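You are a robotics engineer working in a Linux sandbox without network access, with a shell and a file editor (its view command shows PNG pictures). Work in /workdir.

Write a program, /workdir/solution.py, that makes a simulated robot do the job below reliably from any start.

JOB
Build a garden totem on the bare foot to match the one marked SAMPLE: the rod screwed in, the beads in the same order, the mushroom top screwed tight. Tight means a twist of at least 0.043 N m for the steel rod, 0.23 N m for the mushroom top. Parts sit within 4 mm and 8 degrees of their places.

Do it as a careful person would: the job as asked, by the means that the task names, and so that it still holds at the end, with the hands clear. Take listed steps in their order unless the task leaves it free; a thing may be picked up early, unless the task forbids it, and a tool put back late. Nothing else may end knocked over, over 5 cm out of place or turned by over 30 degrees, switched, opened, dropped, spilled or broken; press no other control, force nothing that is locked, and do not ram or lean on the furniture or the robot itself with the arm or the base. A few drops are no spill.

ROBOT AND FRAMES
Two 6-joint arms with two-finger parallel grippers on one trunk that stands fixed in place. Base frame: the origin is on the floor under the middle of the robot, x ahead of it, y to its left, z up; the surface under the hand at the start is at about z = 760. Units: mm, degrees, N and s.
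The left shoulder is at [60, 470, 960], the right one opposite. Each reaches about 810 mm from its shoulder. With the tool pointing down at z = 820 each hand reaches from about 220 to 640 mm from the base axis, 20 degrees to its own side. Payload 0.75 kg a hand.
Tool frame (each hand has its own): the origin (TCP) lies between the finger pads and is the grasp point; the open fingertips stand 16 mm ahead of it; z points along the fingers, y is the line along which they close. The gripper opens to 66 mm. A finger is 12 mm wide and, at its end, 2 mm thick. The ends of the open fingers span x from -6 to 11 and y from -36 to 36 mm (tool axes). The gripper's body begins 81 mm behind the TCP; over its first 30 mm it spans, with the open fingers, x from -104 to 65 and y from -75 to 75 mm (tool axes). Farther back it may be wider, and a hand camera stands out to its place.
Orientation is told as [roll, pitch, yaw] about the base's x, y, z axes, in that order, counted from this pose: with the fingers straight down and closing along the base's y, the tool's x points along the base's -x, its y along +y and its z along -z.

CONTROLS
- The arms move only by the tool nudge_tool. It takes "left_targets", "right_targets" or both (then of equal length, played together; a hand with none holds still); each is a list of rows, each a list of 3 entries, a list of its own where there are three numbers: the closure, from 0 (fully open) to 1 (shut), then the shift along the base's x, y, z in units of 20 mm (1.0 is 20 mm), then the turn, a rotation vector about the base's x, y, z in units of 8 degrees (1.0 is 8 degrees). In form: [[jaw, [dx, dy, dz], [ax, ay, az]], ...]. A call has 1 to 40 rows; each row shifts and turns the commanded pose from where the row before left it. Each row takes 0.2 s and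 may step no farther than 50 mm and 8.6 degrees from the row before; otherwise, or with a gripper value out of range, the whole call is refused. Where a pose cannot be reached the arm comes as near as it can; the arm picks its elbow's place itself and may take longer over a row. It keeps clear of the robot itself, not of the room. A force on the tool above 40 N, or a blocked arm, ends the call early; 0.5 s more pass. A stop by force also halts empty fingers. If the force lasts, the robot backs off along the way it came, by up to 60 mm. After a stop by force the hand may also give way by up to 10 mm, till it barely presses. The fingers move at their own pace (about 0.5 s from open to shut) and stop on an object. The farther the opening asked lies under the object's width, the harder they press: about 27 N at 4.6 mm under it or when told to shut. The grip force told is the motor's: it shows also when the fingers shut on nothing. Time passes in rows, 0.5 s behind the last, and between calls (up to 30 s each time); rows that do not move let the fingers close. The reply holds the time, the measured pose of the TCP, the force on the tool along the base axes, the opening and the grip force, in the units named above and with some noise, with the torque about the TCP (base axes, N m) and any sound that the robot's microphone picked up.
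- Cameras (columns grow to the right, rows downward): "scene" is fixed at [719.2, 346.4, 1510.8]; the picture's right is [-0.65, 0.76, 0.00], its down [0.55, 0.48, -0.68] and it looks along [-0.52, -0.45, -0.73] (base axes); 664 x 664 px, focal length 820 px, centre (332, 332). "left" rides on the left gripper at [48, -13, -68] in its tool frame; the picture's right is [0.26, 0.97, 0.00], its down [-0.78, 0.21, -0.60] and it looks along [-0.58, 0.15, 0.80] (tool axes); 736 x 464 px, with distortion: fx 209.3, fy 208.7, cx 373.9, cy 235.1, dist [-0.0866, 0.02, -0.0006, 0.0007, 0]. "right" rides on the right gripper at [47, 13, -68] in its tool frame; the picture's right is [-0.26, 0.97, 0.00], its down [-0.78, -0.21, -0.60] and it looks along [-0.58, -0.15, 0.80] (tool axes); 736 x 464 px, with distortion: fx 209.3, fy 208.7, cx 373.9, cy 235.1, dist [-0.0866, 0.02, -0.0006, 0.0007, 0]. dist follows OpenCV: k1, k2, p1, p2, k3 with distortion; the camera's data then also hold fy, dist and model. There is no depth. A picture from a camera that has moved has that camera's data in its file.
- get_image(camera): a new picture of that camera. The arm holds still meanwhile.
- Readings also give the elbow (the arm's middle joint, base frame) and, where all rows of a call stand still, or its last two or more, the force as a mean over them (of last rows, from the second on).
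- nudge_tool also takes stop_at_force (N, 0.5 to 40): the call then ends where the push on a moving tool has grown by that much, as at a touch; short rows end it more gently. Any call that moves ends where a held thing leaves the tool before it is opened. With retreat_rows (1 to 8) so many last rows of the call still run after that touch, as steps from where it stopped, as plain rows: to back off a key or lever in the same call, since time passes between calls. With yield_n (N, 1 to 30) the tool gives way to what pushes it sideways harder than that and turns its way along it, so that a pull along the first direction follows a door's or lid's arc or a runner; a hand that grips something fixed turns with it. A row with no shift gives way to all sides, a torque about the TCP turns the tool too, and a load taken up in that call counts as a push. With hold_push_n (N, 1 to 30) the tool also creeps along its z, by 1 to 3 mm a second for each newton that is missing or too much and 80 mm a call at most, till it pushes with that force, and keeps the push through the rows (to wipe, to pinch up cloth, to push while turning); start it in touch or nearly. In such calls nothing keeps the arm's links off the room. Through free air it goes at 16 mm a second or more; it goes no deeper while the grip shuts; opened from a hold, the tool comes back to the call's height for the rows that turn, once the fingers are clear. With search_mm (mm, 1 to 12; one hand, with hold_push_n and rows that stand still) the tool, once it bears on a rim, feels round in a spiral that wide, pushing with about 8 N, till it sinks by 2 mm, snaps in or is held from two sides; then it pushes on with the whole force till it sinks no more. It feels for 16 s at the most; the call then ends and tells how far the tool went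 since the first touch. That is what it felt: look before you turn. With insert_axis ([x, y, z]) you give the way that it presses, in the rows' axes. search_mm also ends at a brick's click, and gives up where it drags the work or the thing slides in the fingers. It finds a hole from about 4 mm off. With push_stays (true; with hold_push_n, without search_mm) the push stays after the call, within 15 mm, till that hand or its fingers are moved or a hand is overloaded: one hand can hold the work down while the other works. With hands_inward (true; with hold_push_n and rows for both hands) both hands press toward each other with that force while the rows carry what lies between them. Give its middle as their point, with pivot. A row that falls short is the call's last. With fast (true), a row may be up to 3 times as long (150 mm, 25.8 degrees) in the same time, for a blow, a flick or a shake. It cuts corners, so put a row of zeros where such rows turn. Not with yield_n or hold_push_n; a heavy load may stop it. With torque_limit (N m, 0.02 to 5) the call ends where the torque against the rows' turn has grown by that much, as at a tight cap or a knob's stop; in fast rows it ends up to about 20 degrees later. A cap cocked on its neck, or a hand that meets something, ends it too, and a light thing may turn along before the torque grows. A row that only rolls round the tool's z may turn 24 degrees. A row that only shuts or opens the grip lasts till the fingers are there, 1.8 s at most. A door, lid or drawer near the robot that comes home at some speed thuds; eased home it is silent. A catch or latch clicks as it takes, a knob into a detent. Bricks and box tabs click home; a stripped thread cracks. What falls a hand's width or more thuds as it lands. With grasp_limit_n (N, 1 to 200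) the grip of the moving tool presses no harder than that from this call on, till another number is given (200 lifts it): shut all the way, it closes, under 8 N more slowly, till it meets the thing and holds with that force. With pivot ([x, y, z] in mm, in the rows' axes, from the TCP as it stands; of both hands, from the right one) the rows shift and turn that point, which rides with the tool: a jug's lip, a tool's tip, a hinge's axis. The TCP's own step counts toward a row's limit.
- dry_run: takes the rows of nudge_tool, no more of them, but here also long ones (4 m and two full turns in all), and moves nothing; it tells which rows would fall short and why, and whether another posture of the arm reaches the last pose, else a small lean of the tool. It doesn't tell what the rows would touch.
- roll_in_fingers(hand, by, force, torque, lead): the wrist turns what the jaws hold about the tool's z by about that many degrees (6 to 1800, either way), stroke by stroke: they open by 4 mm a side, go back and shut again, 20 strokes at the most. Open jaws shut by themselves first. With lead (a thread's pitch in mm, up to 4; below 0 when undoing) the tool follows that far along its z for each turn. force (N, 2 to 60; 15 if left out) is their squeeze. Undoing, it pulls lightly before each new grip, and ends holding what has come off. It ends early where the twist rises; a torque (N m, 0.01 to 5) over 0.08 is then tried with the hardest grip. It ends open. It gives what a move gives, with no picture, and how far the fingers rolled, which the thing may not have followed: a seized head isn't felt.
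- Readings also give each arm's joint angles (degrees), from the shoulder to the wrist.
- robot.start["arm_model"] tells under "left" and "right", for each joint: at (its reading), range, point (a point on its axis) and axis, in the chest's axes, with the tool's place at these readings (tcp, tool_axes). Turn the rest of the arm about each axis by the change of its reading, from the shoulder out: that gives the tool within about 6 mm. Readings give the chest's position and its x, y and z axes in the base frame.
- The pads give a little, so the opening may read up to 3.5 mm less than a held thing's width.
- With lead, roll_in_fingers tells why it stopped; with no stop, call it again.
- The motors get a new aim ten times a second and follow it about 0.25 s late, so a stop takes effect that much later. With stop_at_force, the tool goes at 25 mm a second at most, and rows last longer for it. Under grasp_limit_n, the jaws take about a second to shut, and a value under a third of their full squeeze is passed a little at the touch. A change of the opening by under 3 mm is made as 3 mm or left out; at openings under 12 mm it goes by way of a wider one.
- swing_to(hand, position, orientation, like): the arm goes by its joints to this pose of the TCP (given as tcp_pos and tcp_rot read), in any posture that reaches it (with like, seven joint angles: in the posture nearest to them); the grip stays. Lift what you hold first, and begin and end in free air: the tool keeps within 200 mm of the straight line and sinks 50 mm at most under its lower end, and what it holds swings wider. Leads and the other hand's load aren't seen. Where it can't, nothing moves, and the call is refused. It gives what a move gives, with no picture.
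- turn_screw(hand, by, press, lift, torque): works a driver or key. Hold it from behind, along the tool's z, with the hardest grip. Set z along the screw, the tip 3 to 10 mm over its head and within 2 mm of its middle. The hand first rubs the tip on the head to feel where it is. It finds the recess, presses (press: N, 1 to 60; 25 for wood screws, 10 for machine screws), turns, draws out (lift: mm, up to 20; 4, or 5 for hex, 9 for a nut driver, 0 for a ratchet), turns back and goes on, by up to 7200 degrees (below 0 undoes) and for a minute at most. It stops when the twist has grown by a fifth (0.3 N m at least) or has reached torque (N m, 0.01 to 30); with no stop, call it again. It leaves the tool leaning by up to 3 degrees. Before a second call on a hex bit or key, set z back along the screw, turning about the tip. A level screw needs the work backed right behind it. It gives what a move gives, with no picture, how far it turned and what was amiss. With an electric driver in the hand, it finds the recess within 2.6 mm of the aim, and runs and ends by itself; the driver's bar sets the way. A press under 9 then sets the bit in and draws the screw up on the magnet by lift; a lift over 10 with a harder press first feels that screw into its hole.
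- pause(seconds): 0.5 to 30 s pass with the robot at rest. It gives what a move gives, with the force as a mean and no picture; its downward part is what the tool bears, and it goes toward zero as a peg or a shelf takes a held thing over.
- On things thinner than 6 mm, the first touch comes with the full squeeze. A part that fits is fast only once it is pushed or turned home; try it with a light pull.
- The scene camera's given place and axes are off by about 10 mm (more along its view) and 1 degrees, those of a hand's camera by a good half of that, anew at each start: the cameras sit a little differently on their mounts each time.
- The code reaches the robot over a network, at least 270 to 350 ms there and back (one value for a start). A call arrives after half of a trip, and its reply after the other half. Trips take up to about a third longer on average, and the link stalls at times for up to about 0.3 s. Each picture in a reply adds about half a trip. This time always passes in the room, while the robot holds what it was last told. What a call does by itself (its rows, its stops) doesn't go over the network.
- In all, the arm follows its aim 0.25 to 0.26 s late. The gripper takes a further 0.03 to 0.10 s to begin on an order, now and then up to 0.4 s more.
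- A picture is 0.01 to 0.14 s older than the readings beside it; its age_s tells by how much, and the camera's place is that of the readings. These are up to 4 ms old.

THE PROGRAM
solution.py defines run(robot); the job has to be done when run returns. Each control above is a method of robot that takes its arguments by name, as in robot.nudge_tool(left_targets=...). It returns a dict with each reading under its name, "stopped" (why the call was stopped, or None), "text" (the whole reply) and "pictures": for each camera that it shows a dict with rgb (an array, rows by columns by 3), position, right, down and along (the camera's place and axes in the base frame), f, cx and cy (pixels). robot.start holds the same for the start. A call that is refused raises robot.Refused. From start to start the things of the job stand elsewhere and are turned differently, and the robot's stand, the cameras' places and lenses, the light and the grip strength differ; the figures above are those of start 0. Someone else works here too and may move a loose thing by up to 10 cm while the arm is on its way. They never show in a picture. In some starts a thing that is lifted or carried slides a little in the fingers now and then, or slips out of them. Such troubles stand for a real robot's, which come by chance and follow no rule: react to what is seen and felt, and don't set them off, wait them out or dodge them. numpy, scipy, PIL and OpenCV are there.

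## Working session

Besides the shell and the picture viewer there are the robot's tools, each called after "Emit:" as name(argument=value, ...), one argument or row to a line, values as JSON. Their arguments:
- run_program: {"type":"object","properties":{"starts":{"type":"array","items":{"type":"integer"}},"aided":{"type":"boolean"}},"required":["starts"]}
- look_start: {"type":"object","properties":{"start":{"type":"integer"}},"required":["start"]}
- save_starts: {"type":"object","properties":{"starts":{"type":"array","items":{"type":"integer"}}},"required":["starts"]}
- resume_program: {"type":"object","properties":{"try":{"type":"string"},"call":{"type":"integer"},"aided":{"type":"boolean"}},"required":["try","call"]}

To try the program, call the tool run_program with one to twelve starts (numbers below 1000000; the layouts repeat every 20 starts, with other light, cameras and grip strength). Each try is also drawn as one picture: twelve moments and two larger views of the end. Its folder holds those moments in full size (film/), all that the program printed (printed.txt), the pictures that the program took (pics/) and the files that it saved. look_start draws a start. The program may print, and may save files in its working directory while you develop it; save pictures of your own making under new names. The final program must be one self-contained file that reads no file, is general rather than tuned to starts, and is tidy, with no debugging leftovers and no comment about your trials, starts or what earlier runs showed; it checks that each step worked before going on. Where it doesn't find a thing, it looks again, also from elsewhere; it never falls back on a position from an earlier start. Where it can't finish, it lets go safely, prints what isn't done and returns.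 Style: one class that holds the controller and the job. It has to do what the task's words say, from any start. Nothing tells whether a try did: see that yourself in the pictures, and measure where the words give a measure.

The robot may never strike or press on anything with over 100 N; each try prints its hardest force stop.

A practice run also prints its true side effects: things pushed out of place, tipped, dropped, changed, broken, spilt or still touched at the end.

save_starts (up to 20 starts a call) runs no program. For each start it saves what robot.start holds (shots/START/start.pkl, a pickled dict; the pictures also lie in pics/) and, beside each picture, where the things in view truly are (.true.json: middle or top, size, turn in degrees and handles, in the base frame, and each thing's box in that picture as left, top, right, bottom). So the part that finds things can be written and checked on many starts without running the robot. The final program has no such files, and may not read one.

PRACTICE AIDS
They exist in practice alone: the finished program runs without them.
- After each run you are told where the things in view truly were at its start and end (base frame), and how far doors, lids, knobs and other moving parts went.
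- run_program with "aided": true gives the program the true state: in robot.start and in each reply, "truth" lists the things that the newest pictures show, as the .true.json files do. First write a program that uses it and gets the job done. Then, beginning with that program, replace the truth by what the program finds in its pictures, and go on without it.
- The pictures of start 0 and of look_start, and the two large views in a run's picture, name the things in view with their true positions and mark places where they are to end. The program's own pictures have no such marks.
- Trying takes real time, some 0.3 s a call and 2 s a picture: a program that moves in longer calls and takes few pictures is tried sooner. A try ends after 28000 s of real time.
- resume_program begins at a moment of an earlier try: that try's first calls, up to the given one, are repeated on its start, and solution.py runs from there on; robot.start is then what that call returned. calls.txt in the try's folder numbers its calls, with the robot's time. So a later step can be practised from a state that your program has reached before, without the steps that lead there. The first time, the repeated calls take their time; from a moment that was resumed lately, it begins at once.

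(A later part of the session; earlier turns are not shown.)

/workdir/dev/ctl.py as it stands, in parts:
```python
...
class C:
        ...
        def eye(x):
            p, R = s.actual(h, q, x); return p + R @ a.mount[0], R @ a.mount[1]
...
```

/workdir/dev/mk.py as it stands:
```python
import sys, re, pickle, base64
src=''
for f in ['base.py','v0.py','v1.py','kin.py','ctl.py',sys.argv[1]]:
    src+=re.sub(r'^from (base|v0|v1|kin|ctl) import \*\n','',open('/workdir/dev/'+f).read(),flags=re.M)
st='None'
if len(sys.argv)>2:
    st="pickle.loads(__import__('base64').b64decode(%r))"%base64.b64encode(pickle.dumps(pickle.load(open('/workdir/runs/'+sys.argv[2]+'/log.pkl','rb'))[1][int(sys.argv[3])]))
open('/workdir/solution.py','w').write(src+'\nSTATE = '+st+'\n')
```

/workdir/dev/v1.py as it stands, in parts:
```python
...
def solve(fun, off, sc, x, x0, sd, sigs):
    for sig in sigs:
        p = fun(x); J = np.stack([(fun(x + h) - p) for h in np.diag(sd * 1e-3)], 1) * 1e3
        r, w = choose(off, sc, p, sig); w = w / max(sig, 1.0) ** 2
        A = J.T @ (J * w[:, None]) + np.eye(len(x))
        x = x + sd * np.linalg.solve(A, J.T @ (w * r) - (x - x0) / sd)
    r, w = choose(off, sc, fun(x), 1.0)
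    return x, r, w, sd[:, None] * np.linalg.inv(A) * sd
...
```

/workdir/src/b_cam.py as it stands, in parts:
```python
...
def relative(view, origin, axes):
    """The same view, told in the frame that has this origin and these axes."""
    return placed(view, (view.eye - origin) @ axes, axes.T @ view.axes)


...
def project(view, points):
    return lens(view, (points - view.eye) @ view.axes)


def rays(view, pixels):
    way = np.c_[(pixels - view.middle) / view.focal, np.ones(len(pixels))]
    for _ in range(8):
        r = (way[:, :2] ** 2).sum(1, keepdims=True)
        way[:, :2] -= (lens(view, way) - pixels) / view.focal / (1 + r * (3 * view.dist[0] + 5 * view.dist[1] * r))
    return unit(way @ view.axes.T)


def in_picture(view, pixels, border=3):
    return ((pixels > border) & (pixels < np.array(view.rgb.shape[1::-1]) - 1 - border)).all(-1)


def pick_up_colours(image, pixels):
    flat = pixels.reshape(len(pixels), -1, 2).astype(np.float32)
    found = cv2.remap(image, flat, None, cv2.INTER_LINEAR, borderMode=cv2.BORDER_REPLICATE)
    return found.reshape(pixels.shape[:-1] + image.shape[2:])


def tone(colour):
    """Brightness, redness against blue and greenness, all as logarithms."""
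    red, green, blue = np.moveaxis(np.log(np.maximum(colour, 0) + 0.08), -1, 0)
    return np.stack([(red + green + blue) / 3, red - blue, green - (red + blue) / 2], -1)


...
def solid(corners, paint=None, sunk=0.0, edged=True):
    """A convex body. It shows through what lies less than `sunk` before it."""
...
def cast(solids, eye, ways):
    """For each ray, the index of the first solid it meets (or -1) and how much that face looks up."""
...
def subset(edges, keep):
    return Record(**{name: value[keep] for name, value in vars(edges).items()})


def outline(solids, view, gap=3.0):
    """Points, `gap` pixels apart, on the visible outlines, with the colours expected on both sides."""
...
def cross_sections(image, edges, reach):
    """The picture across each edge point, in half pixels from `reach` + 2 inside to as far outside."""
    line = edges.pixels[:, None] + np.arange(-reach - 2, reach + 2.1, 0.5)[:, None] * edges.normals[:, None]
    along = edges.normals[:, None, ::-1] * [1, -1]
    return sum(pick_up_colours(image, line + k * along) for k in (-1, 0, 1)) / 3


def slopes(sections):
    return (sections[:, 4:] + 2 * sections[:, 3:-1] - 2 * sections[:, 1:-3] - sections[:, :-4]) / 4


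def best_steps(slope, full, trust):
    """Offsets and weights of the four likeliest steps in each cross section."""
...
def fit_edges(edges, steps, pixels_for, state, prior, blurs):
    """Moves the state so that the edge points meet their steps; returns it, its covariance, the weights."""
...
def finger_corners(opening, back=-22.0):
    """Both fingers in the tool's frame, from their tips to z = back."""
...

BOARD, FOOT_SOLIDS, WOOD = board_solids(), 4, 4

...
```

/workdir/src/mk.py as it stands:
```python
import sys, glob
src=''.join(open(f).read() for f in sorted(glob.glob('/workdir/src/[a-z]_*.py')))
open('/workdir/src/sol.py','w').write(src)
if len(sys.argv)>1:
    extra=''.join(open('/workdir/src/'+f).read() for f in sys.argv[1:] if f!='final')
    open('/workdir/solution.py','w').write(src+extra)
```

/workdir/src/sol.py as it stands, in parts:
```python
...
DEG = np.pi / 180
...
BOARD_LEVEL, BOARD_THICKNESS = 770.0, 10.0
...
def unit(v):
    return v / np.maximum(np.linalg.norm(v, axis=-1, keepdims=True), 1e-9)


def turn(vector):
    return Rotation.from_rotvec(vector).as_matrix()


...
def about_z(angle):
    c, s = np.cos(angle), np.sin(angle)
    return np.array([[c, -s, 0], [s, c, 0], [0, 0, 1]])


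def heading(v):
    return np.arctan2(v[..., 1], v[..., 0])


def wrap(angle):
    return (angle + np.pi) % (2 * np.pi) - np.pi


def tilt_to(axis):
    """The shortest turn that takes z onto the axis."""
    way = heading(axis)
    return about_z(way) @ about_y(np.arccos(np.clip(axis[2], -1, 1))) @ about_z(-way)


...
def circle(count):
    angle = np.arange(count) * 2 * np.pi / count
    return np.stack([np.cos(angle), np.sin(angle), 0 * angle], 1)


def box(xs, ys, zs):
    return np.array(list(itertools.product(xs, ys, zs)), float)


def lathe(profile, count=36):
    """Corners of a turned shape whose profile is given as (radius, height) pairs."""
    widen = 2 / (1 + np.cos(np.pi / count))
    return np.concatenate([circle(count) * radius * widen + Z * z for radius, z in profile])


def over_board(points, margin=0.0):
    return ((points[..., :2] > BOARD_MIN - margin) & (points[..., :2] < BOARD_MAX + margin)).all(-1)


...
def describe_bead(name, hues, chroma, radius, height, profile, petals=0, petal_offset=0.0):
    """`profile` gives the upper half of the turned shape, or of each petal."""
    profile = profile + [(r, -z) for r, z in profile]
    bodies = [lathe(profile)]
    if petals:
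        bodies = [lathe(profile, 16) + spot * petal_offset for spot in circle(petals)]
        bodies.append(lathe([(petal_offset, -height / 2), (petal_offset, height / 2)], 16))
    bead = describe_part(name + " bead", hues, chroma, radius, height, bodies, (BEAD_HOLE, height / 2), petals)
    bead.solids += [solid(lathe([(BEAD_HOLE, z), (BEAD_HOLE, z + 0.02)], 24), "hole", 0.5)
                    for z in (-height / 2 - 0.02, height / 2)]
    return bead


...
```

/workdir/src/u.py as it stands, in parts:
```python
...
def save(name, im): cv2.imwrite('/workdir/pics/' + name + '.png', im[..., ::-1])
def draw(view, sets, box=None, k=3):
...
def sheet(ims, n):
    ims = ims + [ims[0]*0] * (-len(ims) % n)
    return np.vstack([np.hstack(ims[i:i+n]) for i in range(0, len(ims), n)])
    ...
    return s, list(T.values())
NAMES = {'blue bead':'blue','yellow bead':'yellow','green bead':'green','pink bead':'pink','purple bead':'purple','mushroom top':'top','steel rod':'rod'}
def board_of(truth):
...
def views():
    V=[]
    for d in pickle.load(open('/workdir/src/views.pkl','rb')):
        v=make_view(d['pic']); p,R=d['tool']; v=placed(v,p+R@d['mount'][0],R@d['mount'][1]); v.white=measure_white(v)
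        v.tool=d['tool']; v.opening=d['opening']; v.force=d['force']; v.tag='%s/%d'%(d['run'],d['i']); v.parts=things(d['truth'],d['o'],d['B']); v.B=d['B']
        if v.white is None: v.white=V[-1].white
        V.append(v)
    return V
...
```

```bash
cd /workdir/src; cat > c_parts.py <<'E'
# The loose parts

def describe_part(name, hues, chroma, bodies, patches, petals=0):
    """A part about its middle, z along its hole. Patches are its holes or its stem's end, as (radius, z)."""
    corners = np.concatenate(bodies)
    return Record(name=name, hues=np.array(hues) * DEG, chroma=chroma, petals=petals, patches=patches,
                  radius=corners[:, 0].max(), height=2 * corners[:, 2].max(),
                  painted=corners[ConvexHull(corners).vertices], corners=corners[ConvexHull(corners).vertices],
                  solids=[solid(body) for body in bodies])


def describe_bead(colour, hues, chroma, profile, petals=0, petal_offset=0.0):
    """`profile` gives the upper half of the turned shape, or of each petal."""
    half = profile[-1][1]
    profile = profile + [(r, -z) for r, z in profile]
    bodies = [lathe(profile)]
    if petals:
        bodies = [lathe(profile, 16) + spot * petal_offset for spot in circle(petals)]
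        bodies.append(lathe([(petal_offset, -half), (petal_offset, half)], 16))
    bead = describe_part(colour + " bead", hues, chroma, bodies, [(BEAD_HOLE, half), (BEAD_HOLE, -half)], petals)
    bead.solids += [solid(lathe([(r, z), (r, z * 1.001)], 24), "hole", 0.2) for r, z in bead.patches]
    return bead


def describe_top():
    top = describe_part("mushroom top", (-37, -17), 0.42, [lathe(arc(25, 0, 87, 12, TOP_RIM))], [(11.5, -19.5)])
    stem = lathe([(11.5, -19.5), (11.5, TOP_RIM)])
    top.corners = np.r_[top.corners, stem]
    top.solids.append(solid(stem, "label"))
    return top


def arc(radius, start, stop, count, level=0.0):
    return [(radius * np.cos(a), level + radius * np.sin(a)) for a in np.linspace(start, stop, count) * DEG]


BEAD_HOLE, TOP_RIM = 5.2, -5.5
BEADS = [describe_bead("blue", (160, 220), 0.12, [(25, 12.5), (22.5, 15)]),
         describe_bead("yellow", (17, 42), 0.35, [(8.5, 4.5), (7.7, 6.7), (5.5, 7.5)], 8, 18.5),
         describe_bead("green", (50, 130), 0.16, arc(21, 4.5, 59, 7)),
         describe_bead("pink", (-82, -39), 0.12, [(9.5, 4.5), (8.7, 6.7), (6.5, 7.5)], 6, 15.5),
         describe_bead("purple", (-138, -72), 0.14, [(17, 10.5), (14.5, 13)])]
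TOP = describe_top()


def paint_of(part, tones):
    """Where the tones have the part's colour."""
    colour = tones[..., 1:] * [0.5 ** 0.5, (2 / 3) ** 0.5]
    return ((np.abs(wrap(heading(colour) - part.hues.mean())) < np.ptp(part.hues) / 2)
            & (np.linalg.norm(colour, axis=-1) > part.chroma))


def blobs_of(mask, count=8):
    """The outlines of the largest patches in a mask, in pixels; stripes and specks are passed over."""
    mask = cv2.morphologyEx(mask.astype(np.uint8), cv2.MORPH_OPEN, np.ones((3, 3)))
    mask = cv2.morphologyEx(mask, cv2.MORPH_CLOSE, cv2.getStructuringElement(cv2.MORPH_ELLIPSE, (9, 9)))
    found = sorted(cv2.findContours(mask, cv2.RETR_EXTERNAL, cv2.CHAIN_APPROX_NONE)[0], key=cv2.contourArea)
    return [contour[:, 0].astype(float) for contour in found[-count:] if cv2.contourArea(contour) > 50]


def spread_of_axes(part, tilts):
    """Axes for a part tilted by each of these angles every way, and turned two ways if it has petals."""
    spins = (0, np.pi / part.petals) if part.petals else (0,)
    return np.array([tilt_to(np.sin(tilt) * way + np.cos(tilt) * Z) @ about_z(spin) for tilt in tilts
                     for way in circle(1 + int(np.sin(tilt) * (11 if part.petals else 20))) for spin in spins])


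def match_blob(view, part, blob, guesses):
    """Of many guessed poses, the one whose outline, once fitted, spans the blob best."""
    frame = tilt_to(unit(rays(view, blob).mean(0)))
    flat, sides = rays(view, blob) @ frame, circle(24)
    extent = (flat / flat[:, 2:] @ sides.T).max(0)
    pixel = np.linalg.norm(guesses.places - view.eye, axis=1, keepdims=True) / view.focal[0]
    states, firmness = np.zeros_like(guesses.spreads), guesses.spreads ** -2
    for blur in (8, 4, 2, 1.5, 1, 1):
        places, axes = guesses.places + states[:, :3], turn(states[:, 3:]) @ guesses.axes
        levers = part.painted @ axes.transpose(0, 2, 1)
        points = (levers + places[:, None] - view.eye) @ frame
        farthest = (sides @ (points / points[..., 2:]).transpose(0, 2, 1)).argmax(2)[..., None]
        levers, points = (np.take_along_axis(values, farthest, 1) for values in (levers, points))
        normals = sides - extent[:, None] * Z
        misses = -(points * normals).sum(-1) / pixel
        normals = np.broadcast_to(normals @ frame.T, levers.shape)
        jacobian = np.concatenate([normals, np.cross(levers, normals)], -1) / pixel[..., None]
        weighted = jacobian.transpose(0, 2, 1) / (blur ** 2 + misses ** 2 * np.where(misses < 0, 1, 0.3))[:, None]
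        pull = (weighted @ misses[..., None])[..., 0] - firmness * states
        states += np.linalg.solve(weighted @ jacobian + firmness[:, None] * np.eye(6), pull[..., None])[..., 0]
    costs = guesses.costs + np.log1p(misses ** 2).sum(1) + 2 * np.log1p(firmness * states ** 2 / 2).sum(1)
    best = (costs - 15 * patch_merit(view, part, places, axes)).argmin()
    return Record(place=guesses.places[best], axes=guesses.axes[best], spread=guesses.spreads[best], state=states[best])


def patch_merit(view, part, places, axes):
    """For each pose, how clearly a hole or the stem shows where it should."""
    light = (paint_of(part, view.tones) * np.exp(view.tones[..., 0])).astype(np.float32)
    merit = np.zeros(len(places))
    for radius, z in part.patches:
        patch, ring = (pick_up_colours(light, project(view, places[:, None] + points @ axes.transpose(0, 2, 1)))
                       for points in (circle(8) * radius * 0.5 + Z * z, circle(12) * radius * 1.6 + Z * z))
        facing = np.sign(z) * (unit(view.eye - places - axes[..., 2] * z) * axes[..., 2]).sum(1)
        clarity = 1 - (patch.mean(1) + 0.1) / (np.percentile(ring, 35, axis=1) + 0.1)
        merit += np.clip(facing * 4 - 0.6, 0, 1) * (np.clip(clarity * 2, 0, 1) - 0.3)
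    return merit


def fit_part(view, part, guess):
    """Sharpens a matched pose by the part's edges; its quality is the share of them that shows."""
    def pose_for(x):
        return guess.place + x[:3], turn(x[3:]) @ guess.axes

    def pixels_for(x):
        return project(relative(view, *pose_for(x)), edges.points)

    paint = cv2.GaussianBlur(paint_of(part, view.tones).astype(np.float32), (0, 0), 1.0)
    kinds = np.array([body.paint or "" for body in part.solids])
    state, gap = guess.state, np.clip(250 / np.linalg.norm(guess.place - view.eye), 1.5, 3)
    for reach, blurs in ((4, (2, 1.5, 1)), (3, (1, 0.7, 0.7))):
        edges = outline(part.solids, relative(view, *pose_for(state)), gap)
        edges = subset(edges, (edges.behind < 0) | (kinds[edges.owner] != ""))
        if len(edges.points) < 10:
            return Record(place=guess.place, axes=guess.axes, quality=0.0)
        sections, painted = cross_sections(view.rgb, edges, reach) / view.white, cross_sections(paint, edges, reach)
        darker = np.clip(slopes(sections.max(-1)) * 20, 0, 1)[:, 2:-2]
        trust = np.where((kinds[edges.owner] == "")[:, None], painted[:, :-8] * (1 - painted[:, 8:]),
                         np.where((kinds[edges.owner] == "hole")[:, None], darker, 1 - painted[:, :-8]))
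        steps = best_steps(np.linalg.norm(slopes(sections), axis=-1), 0.08, trust)
        state, _, weights = fit_edges(edges, steps, pixels_for, state, np.diag(guess.spread ** 2), blurs)
    place, axes = pose_for(state)
    return Record(place=place, axes=axes, quality=weights.mean())


def ground_under(points):
    return np.where(over_board(points), 0.0, -BOARD_THICKNESS)


def resting_guesses(view, part, blob):
    """Ways in which the part may lie on the board or the table, right where the blob shows."""
    way = unit(rays(view, blob).mean(0))
    axes = spread_of_axes(part, np.arange(0, 181 if part is TOP else 91, 18) * DEG)
    heights = -(part.corners @ axes[:, 2].T).min(0)
    axes, levels = np.r_[axes, axes], np.repeat([0, -BOARD_THICKNESS], len(axes))
    places = view.eye + way * ((levels + np.tile(heights, 2) - view.eye[2]) / way[2])[:, None]
    upright = axes[:, 2, 2] > 0.999
    spreads = np.where(upright[:, None], [30, 30, 0.7, 0.01, 0.01, 0.5], [30, 30, 3, 0.15, 0.15, 0.5])
    guesses = Record(places=places, axes=axes, spreads=spreads, costs=np.where(upright, 0.0, 4.0))
    return subset(guesses, np.where(levels == 0, over_board(places, 10), ~over_board(places, -10)))


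def find_resting(view, part):
    """The best fitting place of a part that lies loose in view, or None."""
    mask = paint_of(part, view.tones).astype(np.uint8)
    stack = BOARD[SAMPLE_STACK].ends[0]
    if ((stack - view.eye) @ view.axes[:, 2]).min() > 10:
        cv2.fillConvexPoly(mask, cv2.convexHull(project(view, stack).clip(-2000, 2000).astype(np.int32)), 0)
    found = []
    for blob in blobs_of(mask):
        ways = rays(view, blob)
        way = unit(ways.mean(0))
        distance = (10 - view.eye[2]) / min(way[2], -0.05)
        size = np.linalg.norm(ways - way, axis=1).max() * distance / part.radius
        if 0.6 < size < 1.7 and over_board(view.eye + way * distance, 220):
            found.append(fit_part(view, part, match_blob(view, part, blob, resting_guesses(view, part, blob))))
    return max(found, key=lambda fit: fit.quality, default=None)


E
sed -i 's/^BOARD, FOOT_SOLIDS, WOOD = board_solids(), 4, 4/BOARD, FOOT_SOLIDS, WOOD, SAMPLE_STACK = board_solids(), 4, 4, 9/' b_cam.py
cat >> u.py <<'E'
K=dict(zip(['blue','yellow','green','pink','purple','top'],BEADS+[TOP]))
def prep(v): v.tones=tone(cv2.GaussianBlur(v.rgb,(0,0),0.8)/v.white); return v
def all_views(): return [prep(v) for v in views()+pickle.load(open('/workdir/src/sviews.pkl','rb'))]
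def tilt_of(A): return np.degrees(np.arccos(np.clip(A[2,2],-1,1)))
def show_fit(v,part,f,size=300):
    e=outline(part.solids,relative(v,f.place,f.axes),4); c=project(v,f.place); r=int(36/np.linalg.norm(f.place-v.eye)*209*1.2)
    k=max(1,int(round(size/2/r))); b=(int(c[0])-r,int(c[1])-r,int(c[0])+r,int(c[1])+r)
    return cv2.resize(draw(v,[e.pixels],b,k),(size,size))
def label(im,s): cv2.putText(im,s,(2,12),0,.42,(255,255,255),1,cv2.LINE_AA); return im
E
cat > t5.py <<'E'
from u import *
import sys
V=all_views(); res=[]
for v in V:
    for k,part in K.items():
        t=v.parts.get(k); t0=time.time(); f=find_resting(v,part); dt=time.time()-t0
        if t is not None and t.p[2]>25: continue
        vis=t is not None and in_picture(v,project(v,t.p),15) and cast([solid(c@v.tool[1].T+v.tool[0]) for c in finger_corners(v.opening,-60)]+BOARD[9:10],v.eye,unit(t.p-v.eye+box((-18,18),(-18,18),(0,))))[0].max()<0
        res.append((v,k,t,f,vis,dt))
print('time',np.mean([r[5] for r in res]),max(r[5] for r in res))
bad=[]
for k in K:
    for lo,hi in ((0,200),(200,500)):
        R=[r for r in res if r[1]==k and r[4] and lo<np.linalg.norm(r[2].p-r[0].eye)<hi]
        E=np.array([np.r_[r[3].place-r[2].p,tilt_of(r[3].axes)-r[2].tilt,r[3].quality] if r[3] else np.r_[999,999,999,99,0] for r in R])
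        print(k,hi,len(R),'med abs',np.median(np.abs(E),0),'p90',np.percentile(np.abs(E),90,axis=0),'minq',np.percentile(E[:,4],10).round(2))
        bad+=[r for r,e in zip(R,E) if np.linalg.norm(e[:3])>(3 if hi==200 else 8) or abs(e[3])>(6 if hi==200 else 25)]
fals=[r for r in res if not r[4] and r[3] and r[3].quality>.2 and (r[2] is None or np.linalg.norm(r[3].place-r[2].p)>20)]
print(len(bad),len(fals))
ims=[label(show_fit(r[0],K[r[1]],r[3] or Record(place=r[2].p,axes=np.eye(3)),220),'%s %s q%.2f t%d/%s e%d'%(r[0].tag[-8:],r[1][:2],r[3].quality if r[3] else -1,tilt_of(r[3].axes) if r[3] else 0,r[2].tilt if r[2] else '', np.linalg.norm(r[3].place-r[2].p) if r[3] and r[2] else -1)) for r in (bad+fals)[:48]]
if ims: save('a',sheet(ims,8))
E
python3 mk.py; time python3 t5.py
```

```text
time 0.052583238246503815 0.15785670280456543
blue 200 3 med abs [ 1.04  2.94  3.69 15.45  0.3 ] p90 [ 4.09  6.23  4.77 24.71  0.52] minq 0.17
blue 500 44 med abs [ 0.95  1.25  5.03 11.99  0.52] p90 [ 2.42  4.58  6.7  24.22  0.73] minq 0.3
yellow 200 12 med abs [0.61 0.9  3.13 7.3  0.5 ] p90 [ 1.31  3.25  3.9  10.58  0.55] minq 0.42
yellow 500 44 med abs [0.57 0.91 0.51 0.06 0.57] p90 [6.35 2.01 6.41 8.94 0.65] minq 0.43
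green 200 4 med abs [ 0.68  1.23  2.83 12.79  0.54] p90 [ 0.82  1.92  3.52 14.27  0.62] minq 0.4
green 500 44 med abs [0.45 0.51 0.06 0.06 0.61] p90 [ 1.17  1.7   2.07 14.46  0.78] minq 0.48
pink 200 13 med abs [0.4  0.62 0.3  0.1  0.38] p90 [1.3  1.25 0.63 6.36 0.46] minq 0.33
pink 500 39 med abs [0.96 0.92 4.63 5.44 0.48] p90 [ 3.78  2.98 10.01 17.79  0.62] minq 0.29
purple 200 9 med abs [ 1.45  0.96  2.43 10.46  0.55] p90 [ 4.58  2.34  3.29 35.3   0.62] minq 0.36
purple 500 57 med abs [ 1.5   1.71  5.68 36.13  0.43] p90 [ 7.24  5.79  7.05 71.83  0.69] minq 0.23
top 200 16 med abs [ 0.91  0.89  0.9  11.55  0.43] p90 [ 3.79  1.69  6.01 95.49  0.52] minq 0.32
top 500 62 med abs [0.96 0.67 1.69 7.51 0.61] p90 [ 5.31  2.87 10.08 17.96  0.76] minq 0.41
108 12
real	0m44.190s
user	0m43.071s
sys	0m1.426s
```

View /workdir/pics/a.png

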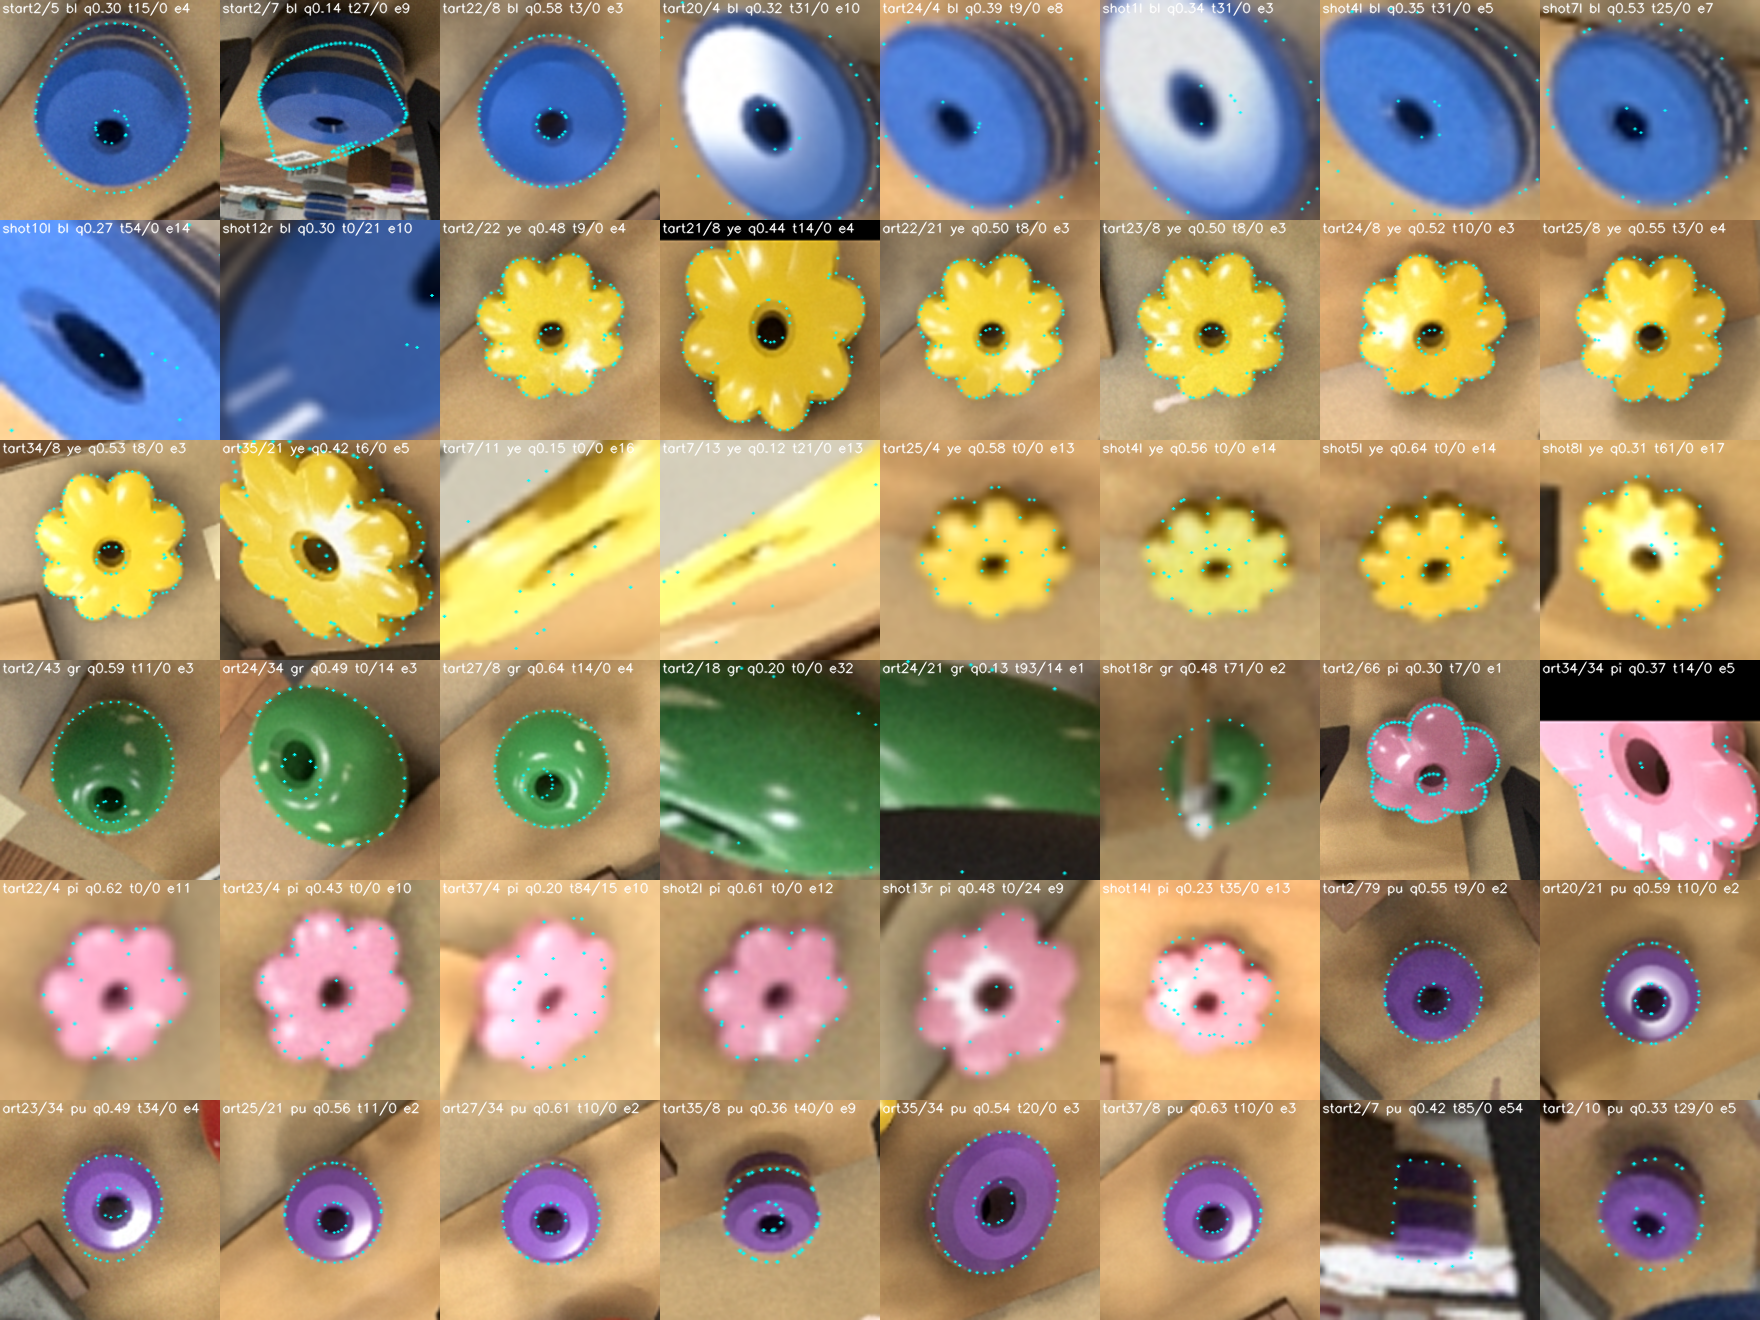

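```bash
cd /workdir/src; cat > t6.py <<'E'
from u import *
import sys
V={v.tag[4:]:v for v in all_views()}
sel=[('blue','start2/5'),('blue','start2/7'),('blue','start2/10'),('blue','start22/8'),('purple','start2/84'),('purple','start2/87'),('purple','start35/8'),('purple','start2/79'),('green','start2/43'),('green','start2/46'),('green','start2/49'),('green','start27/8'),('top','start2/99'),('top','start2/101'),('top','start2/104'),('top','start23/21')]
ims=[]
for k,t in sel:
    v=V[t]; f=Record(place=v.parts[k].p,axes=np.eye(3)); 
    f=fit_part(v,K[k],Record(place=f.place,axes=f.axes,spread=np.r_[1,1,.4,.003,.003,.1],state=np.zeros(6)))
    v.rgb=(v.rgb/255)**.6*255
    ims.append(label(show_fit(v,K[k],f,450),'%s %s %.2f'%(t,(f.place-v.parts[k].p).round(1),f.quality)))
save('a',sheet(ims,4))
E
python3 t6.py
```

```text
(no output)
```

View /workdir/pics/a.png

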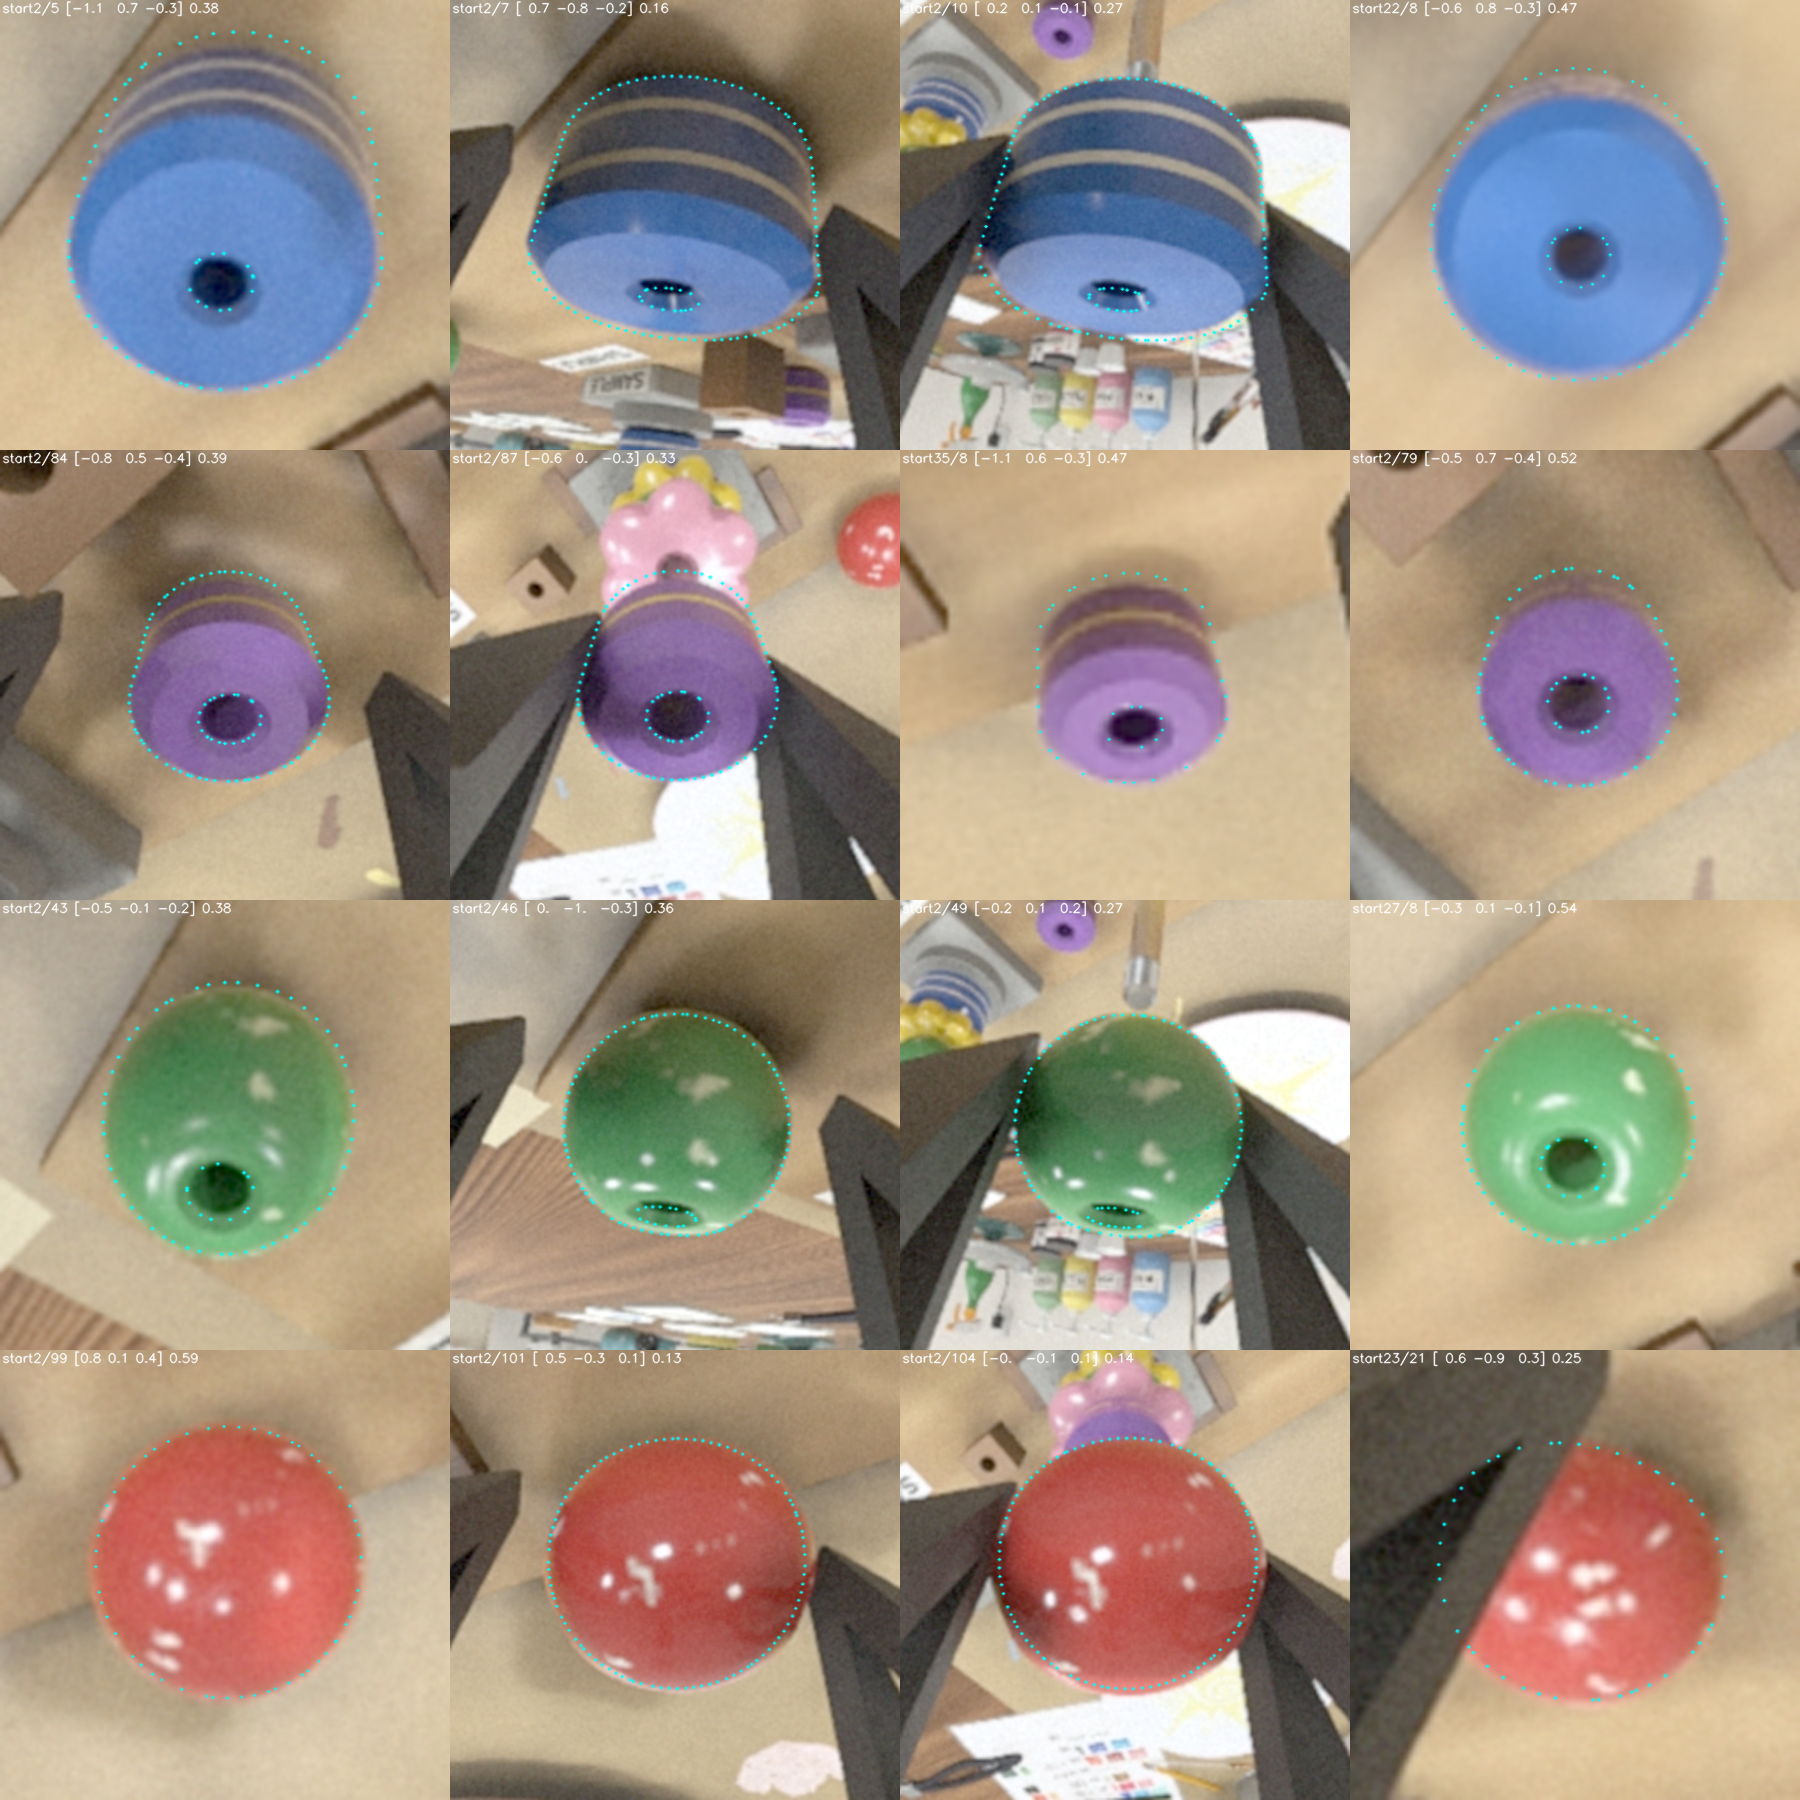

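```bash
cd /workdir/src; cat > t7.py <<'E'
from u import *
V=all_views(); ims=[]
for k,ch in (('blue',1),('purple',2),('pink',2),('green',2),('yellow',2),('top',2)):
    part=K[k]; im=np.zeros((500,600,3),np.uint8); I=[];O=[]
    for v in V:
        t=v.parts.get(k)
        if t is None or t.tilt>2 or t.p[2]>25 or not in_picture(v,project(v,t.p),40) or np.linalg.norm(t.p-v.eye)>330 or np.abs(project(v,t.p)-v.middle).max()>240: continue
        m=np.zeros(v.rgb.shape[:2],np.uint8); cv2.fillConvexPoly(m,cv2.convexHull(project(v,part.painted*([.85,.85,1] if part.petals else 1)+t.p).astype(np.int32)),1)
        f=np.zeros_like(m)
        for c in finger_corners(v.opening,-50): cv2.fillConvexPoly(f,cv2.convexHull(project(v,c@v.tool[1].T+v.tool[0]).astype(np.int32)),1)
        f=cv2.dilate(f,np.ones((13,13)))
        i=(cv2.erode(m,np.ones((5,5)))>0)&(f==0); o=(cv2.dilate(m,np.ones((31,31)))>0)&(cv2.dilate(m,np.ones((11,11)))==0)&(f==0)
        I.append(v.tones[i]); O.append(v.tones[o])
    for T,col in ((np.concatenate(O),(120,120,120)),(np.concatenate(I)[::2],(0,255,255))):
        x=T[:,ch] if k!='yellow' else T[:,2]
        im[np.clip(130-T[:,0]*200,0,499).astype(int),np.clip(300+x*(200 if ch==1 else 400),0,599).astype(int)]=col
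    im[130]=70; im[330]=70; im[:,300]=70; im[:,340]=50; im[:,260]=50; ims.append(label(im,k))
save('a',sheet(ims,3))
E
python3 t7.py
```

```text
(no output)
```

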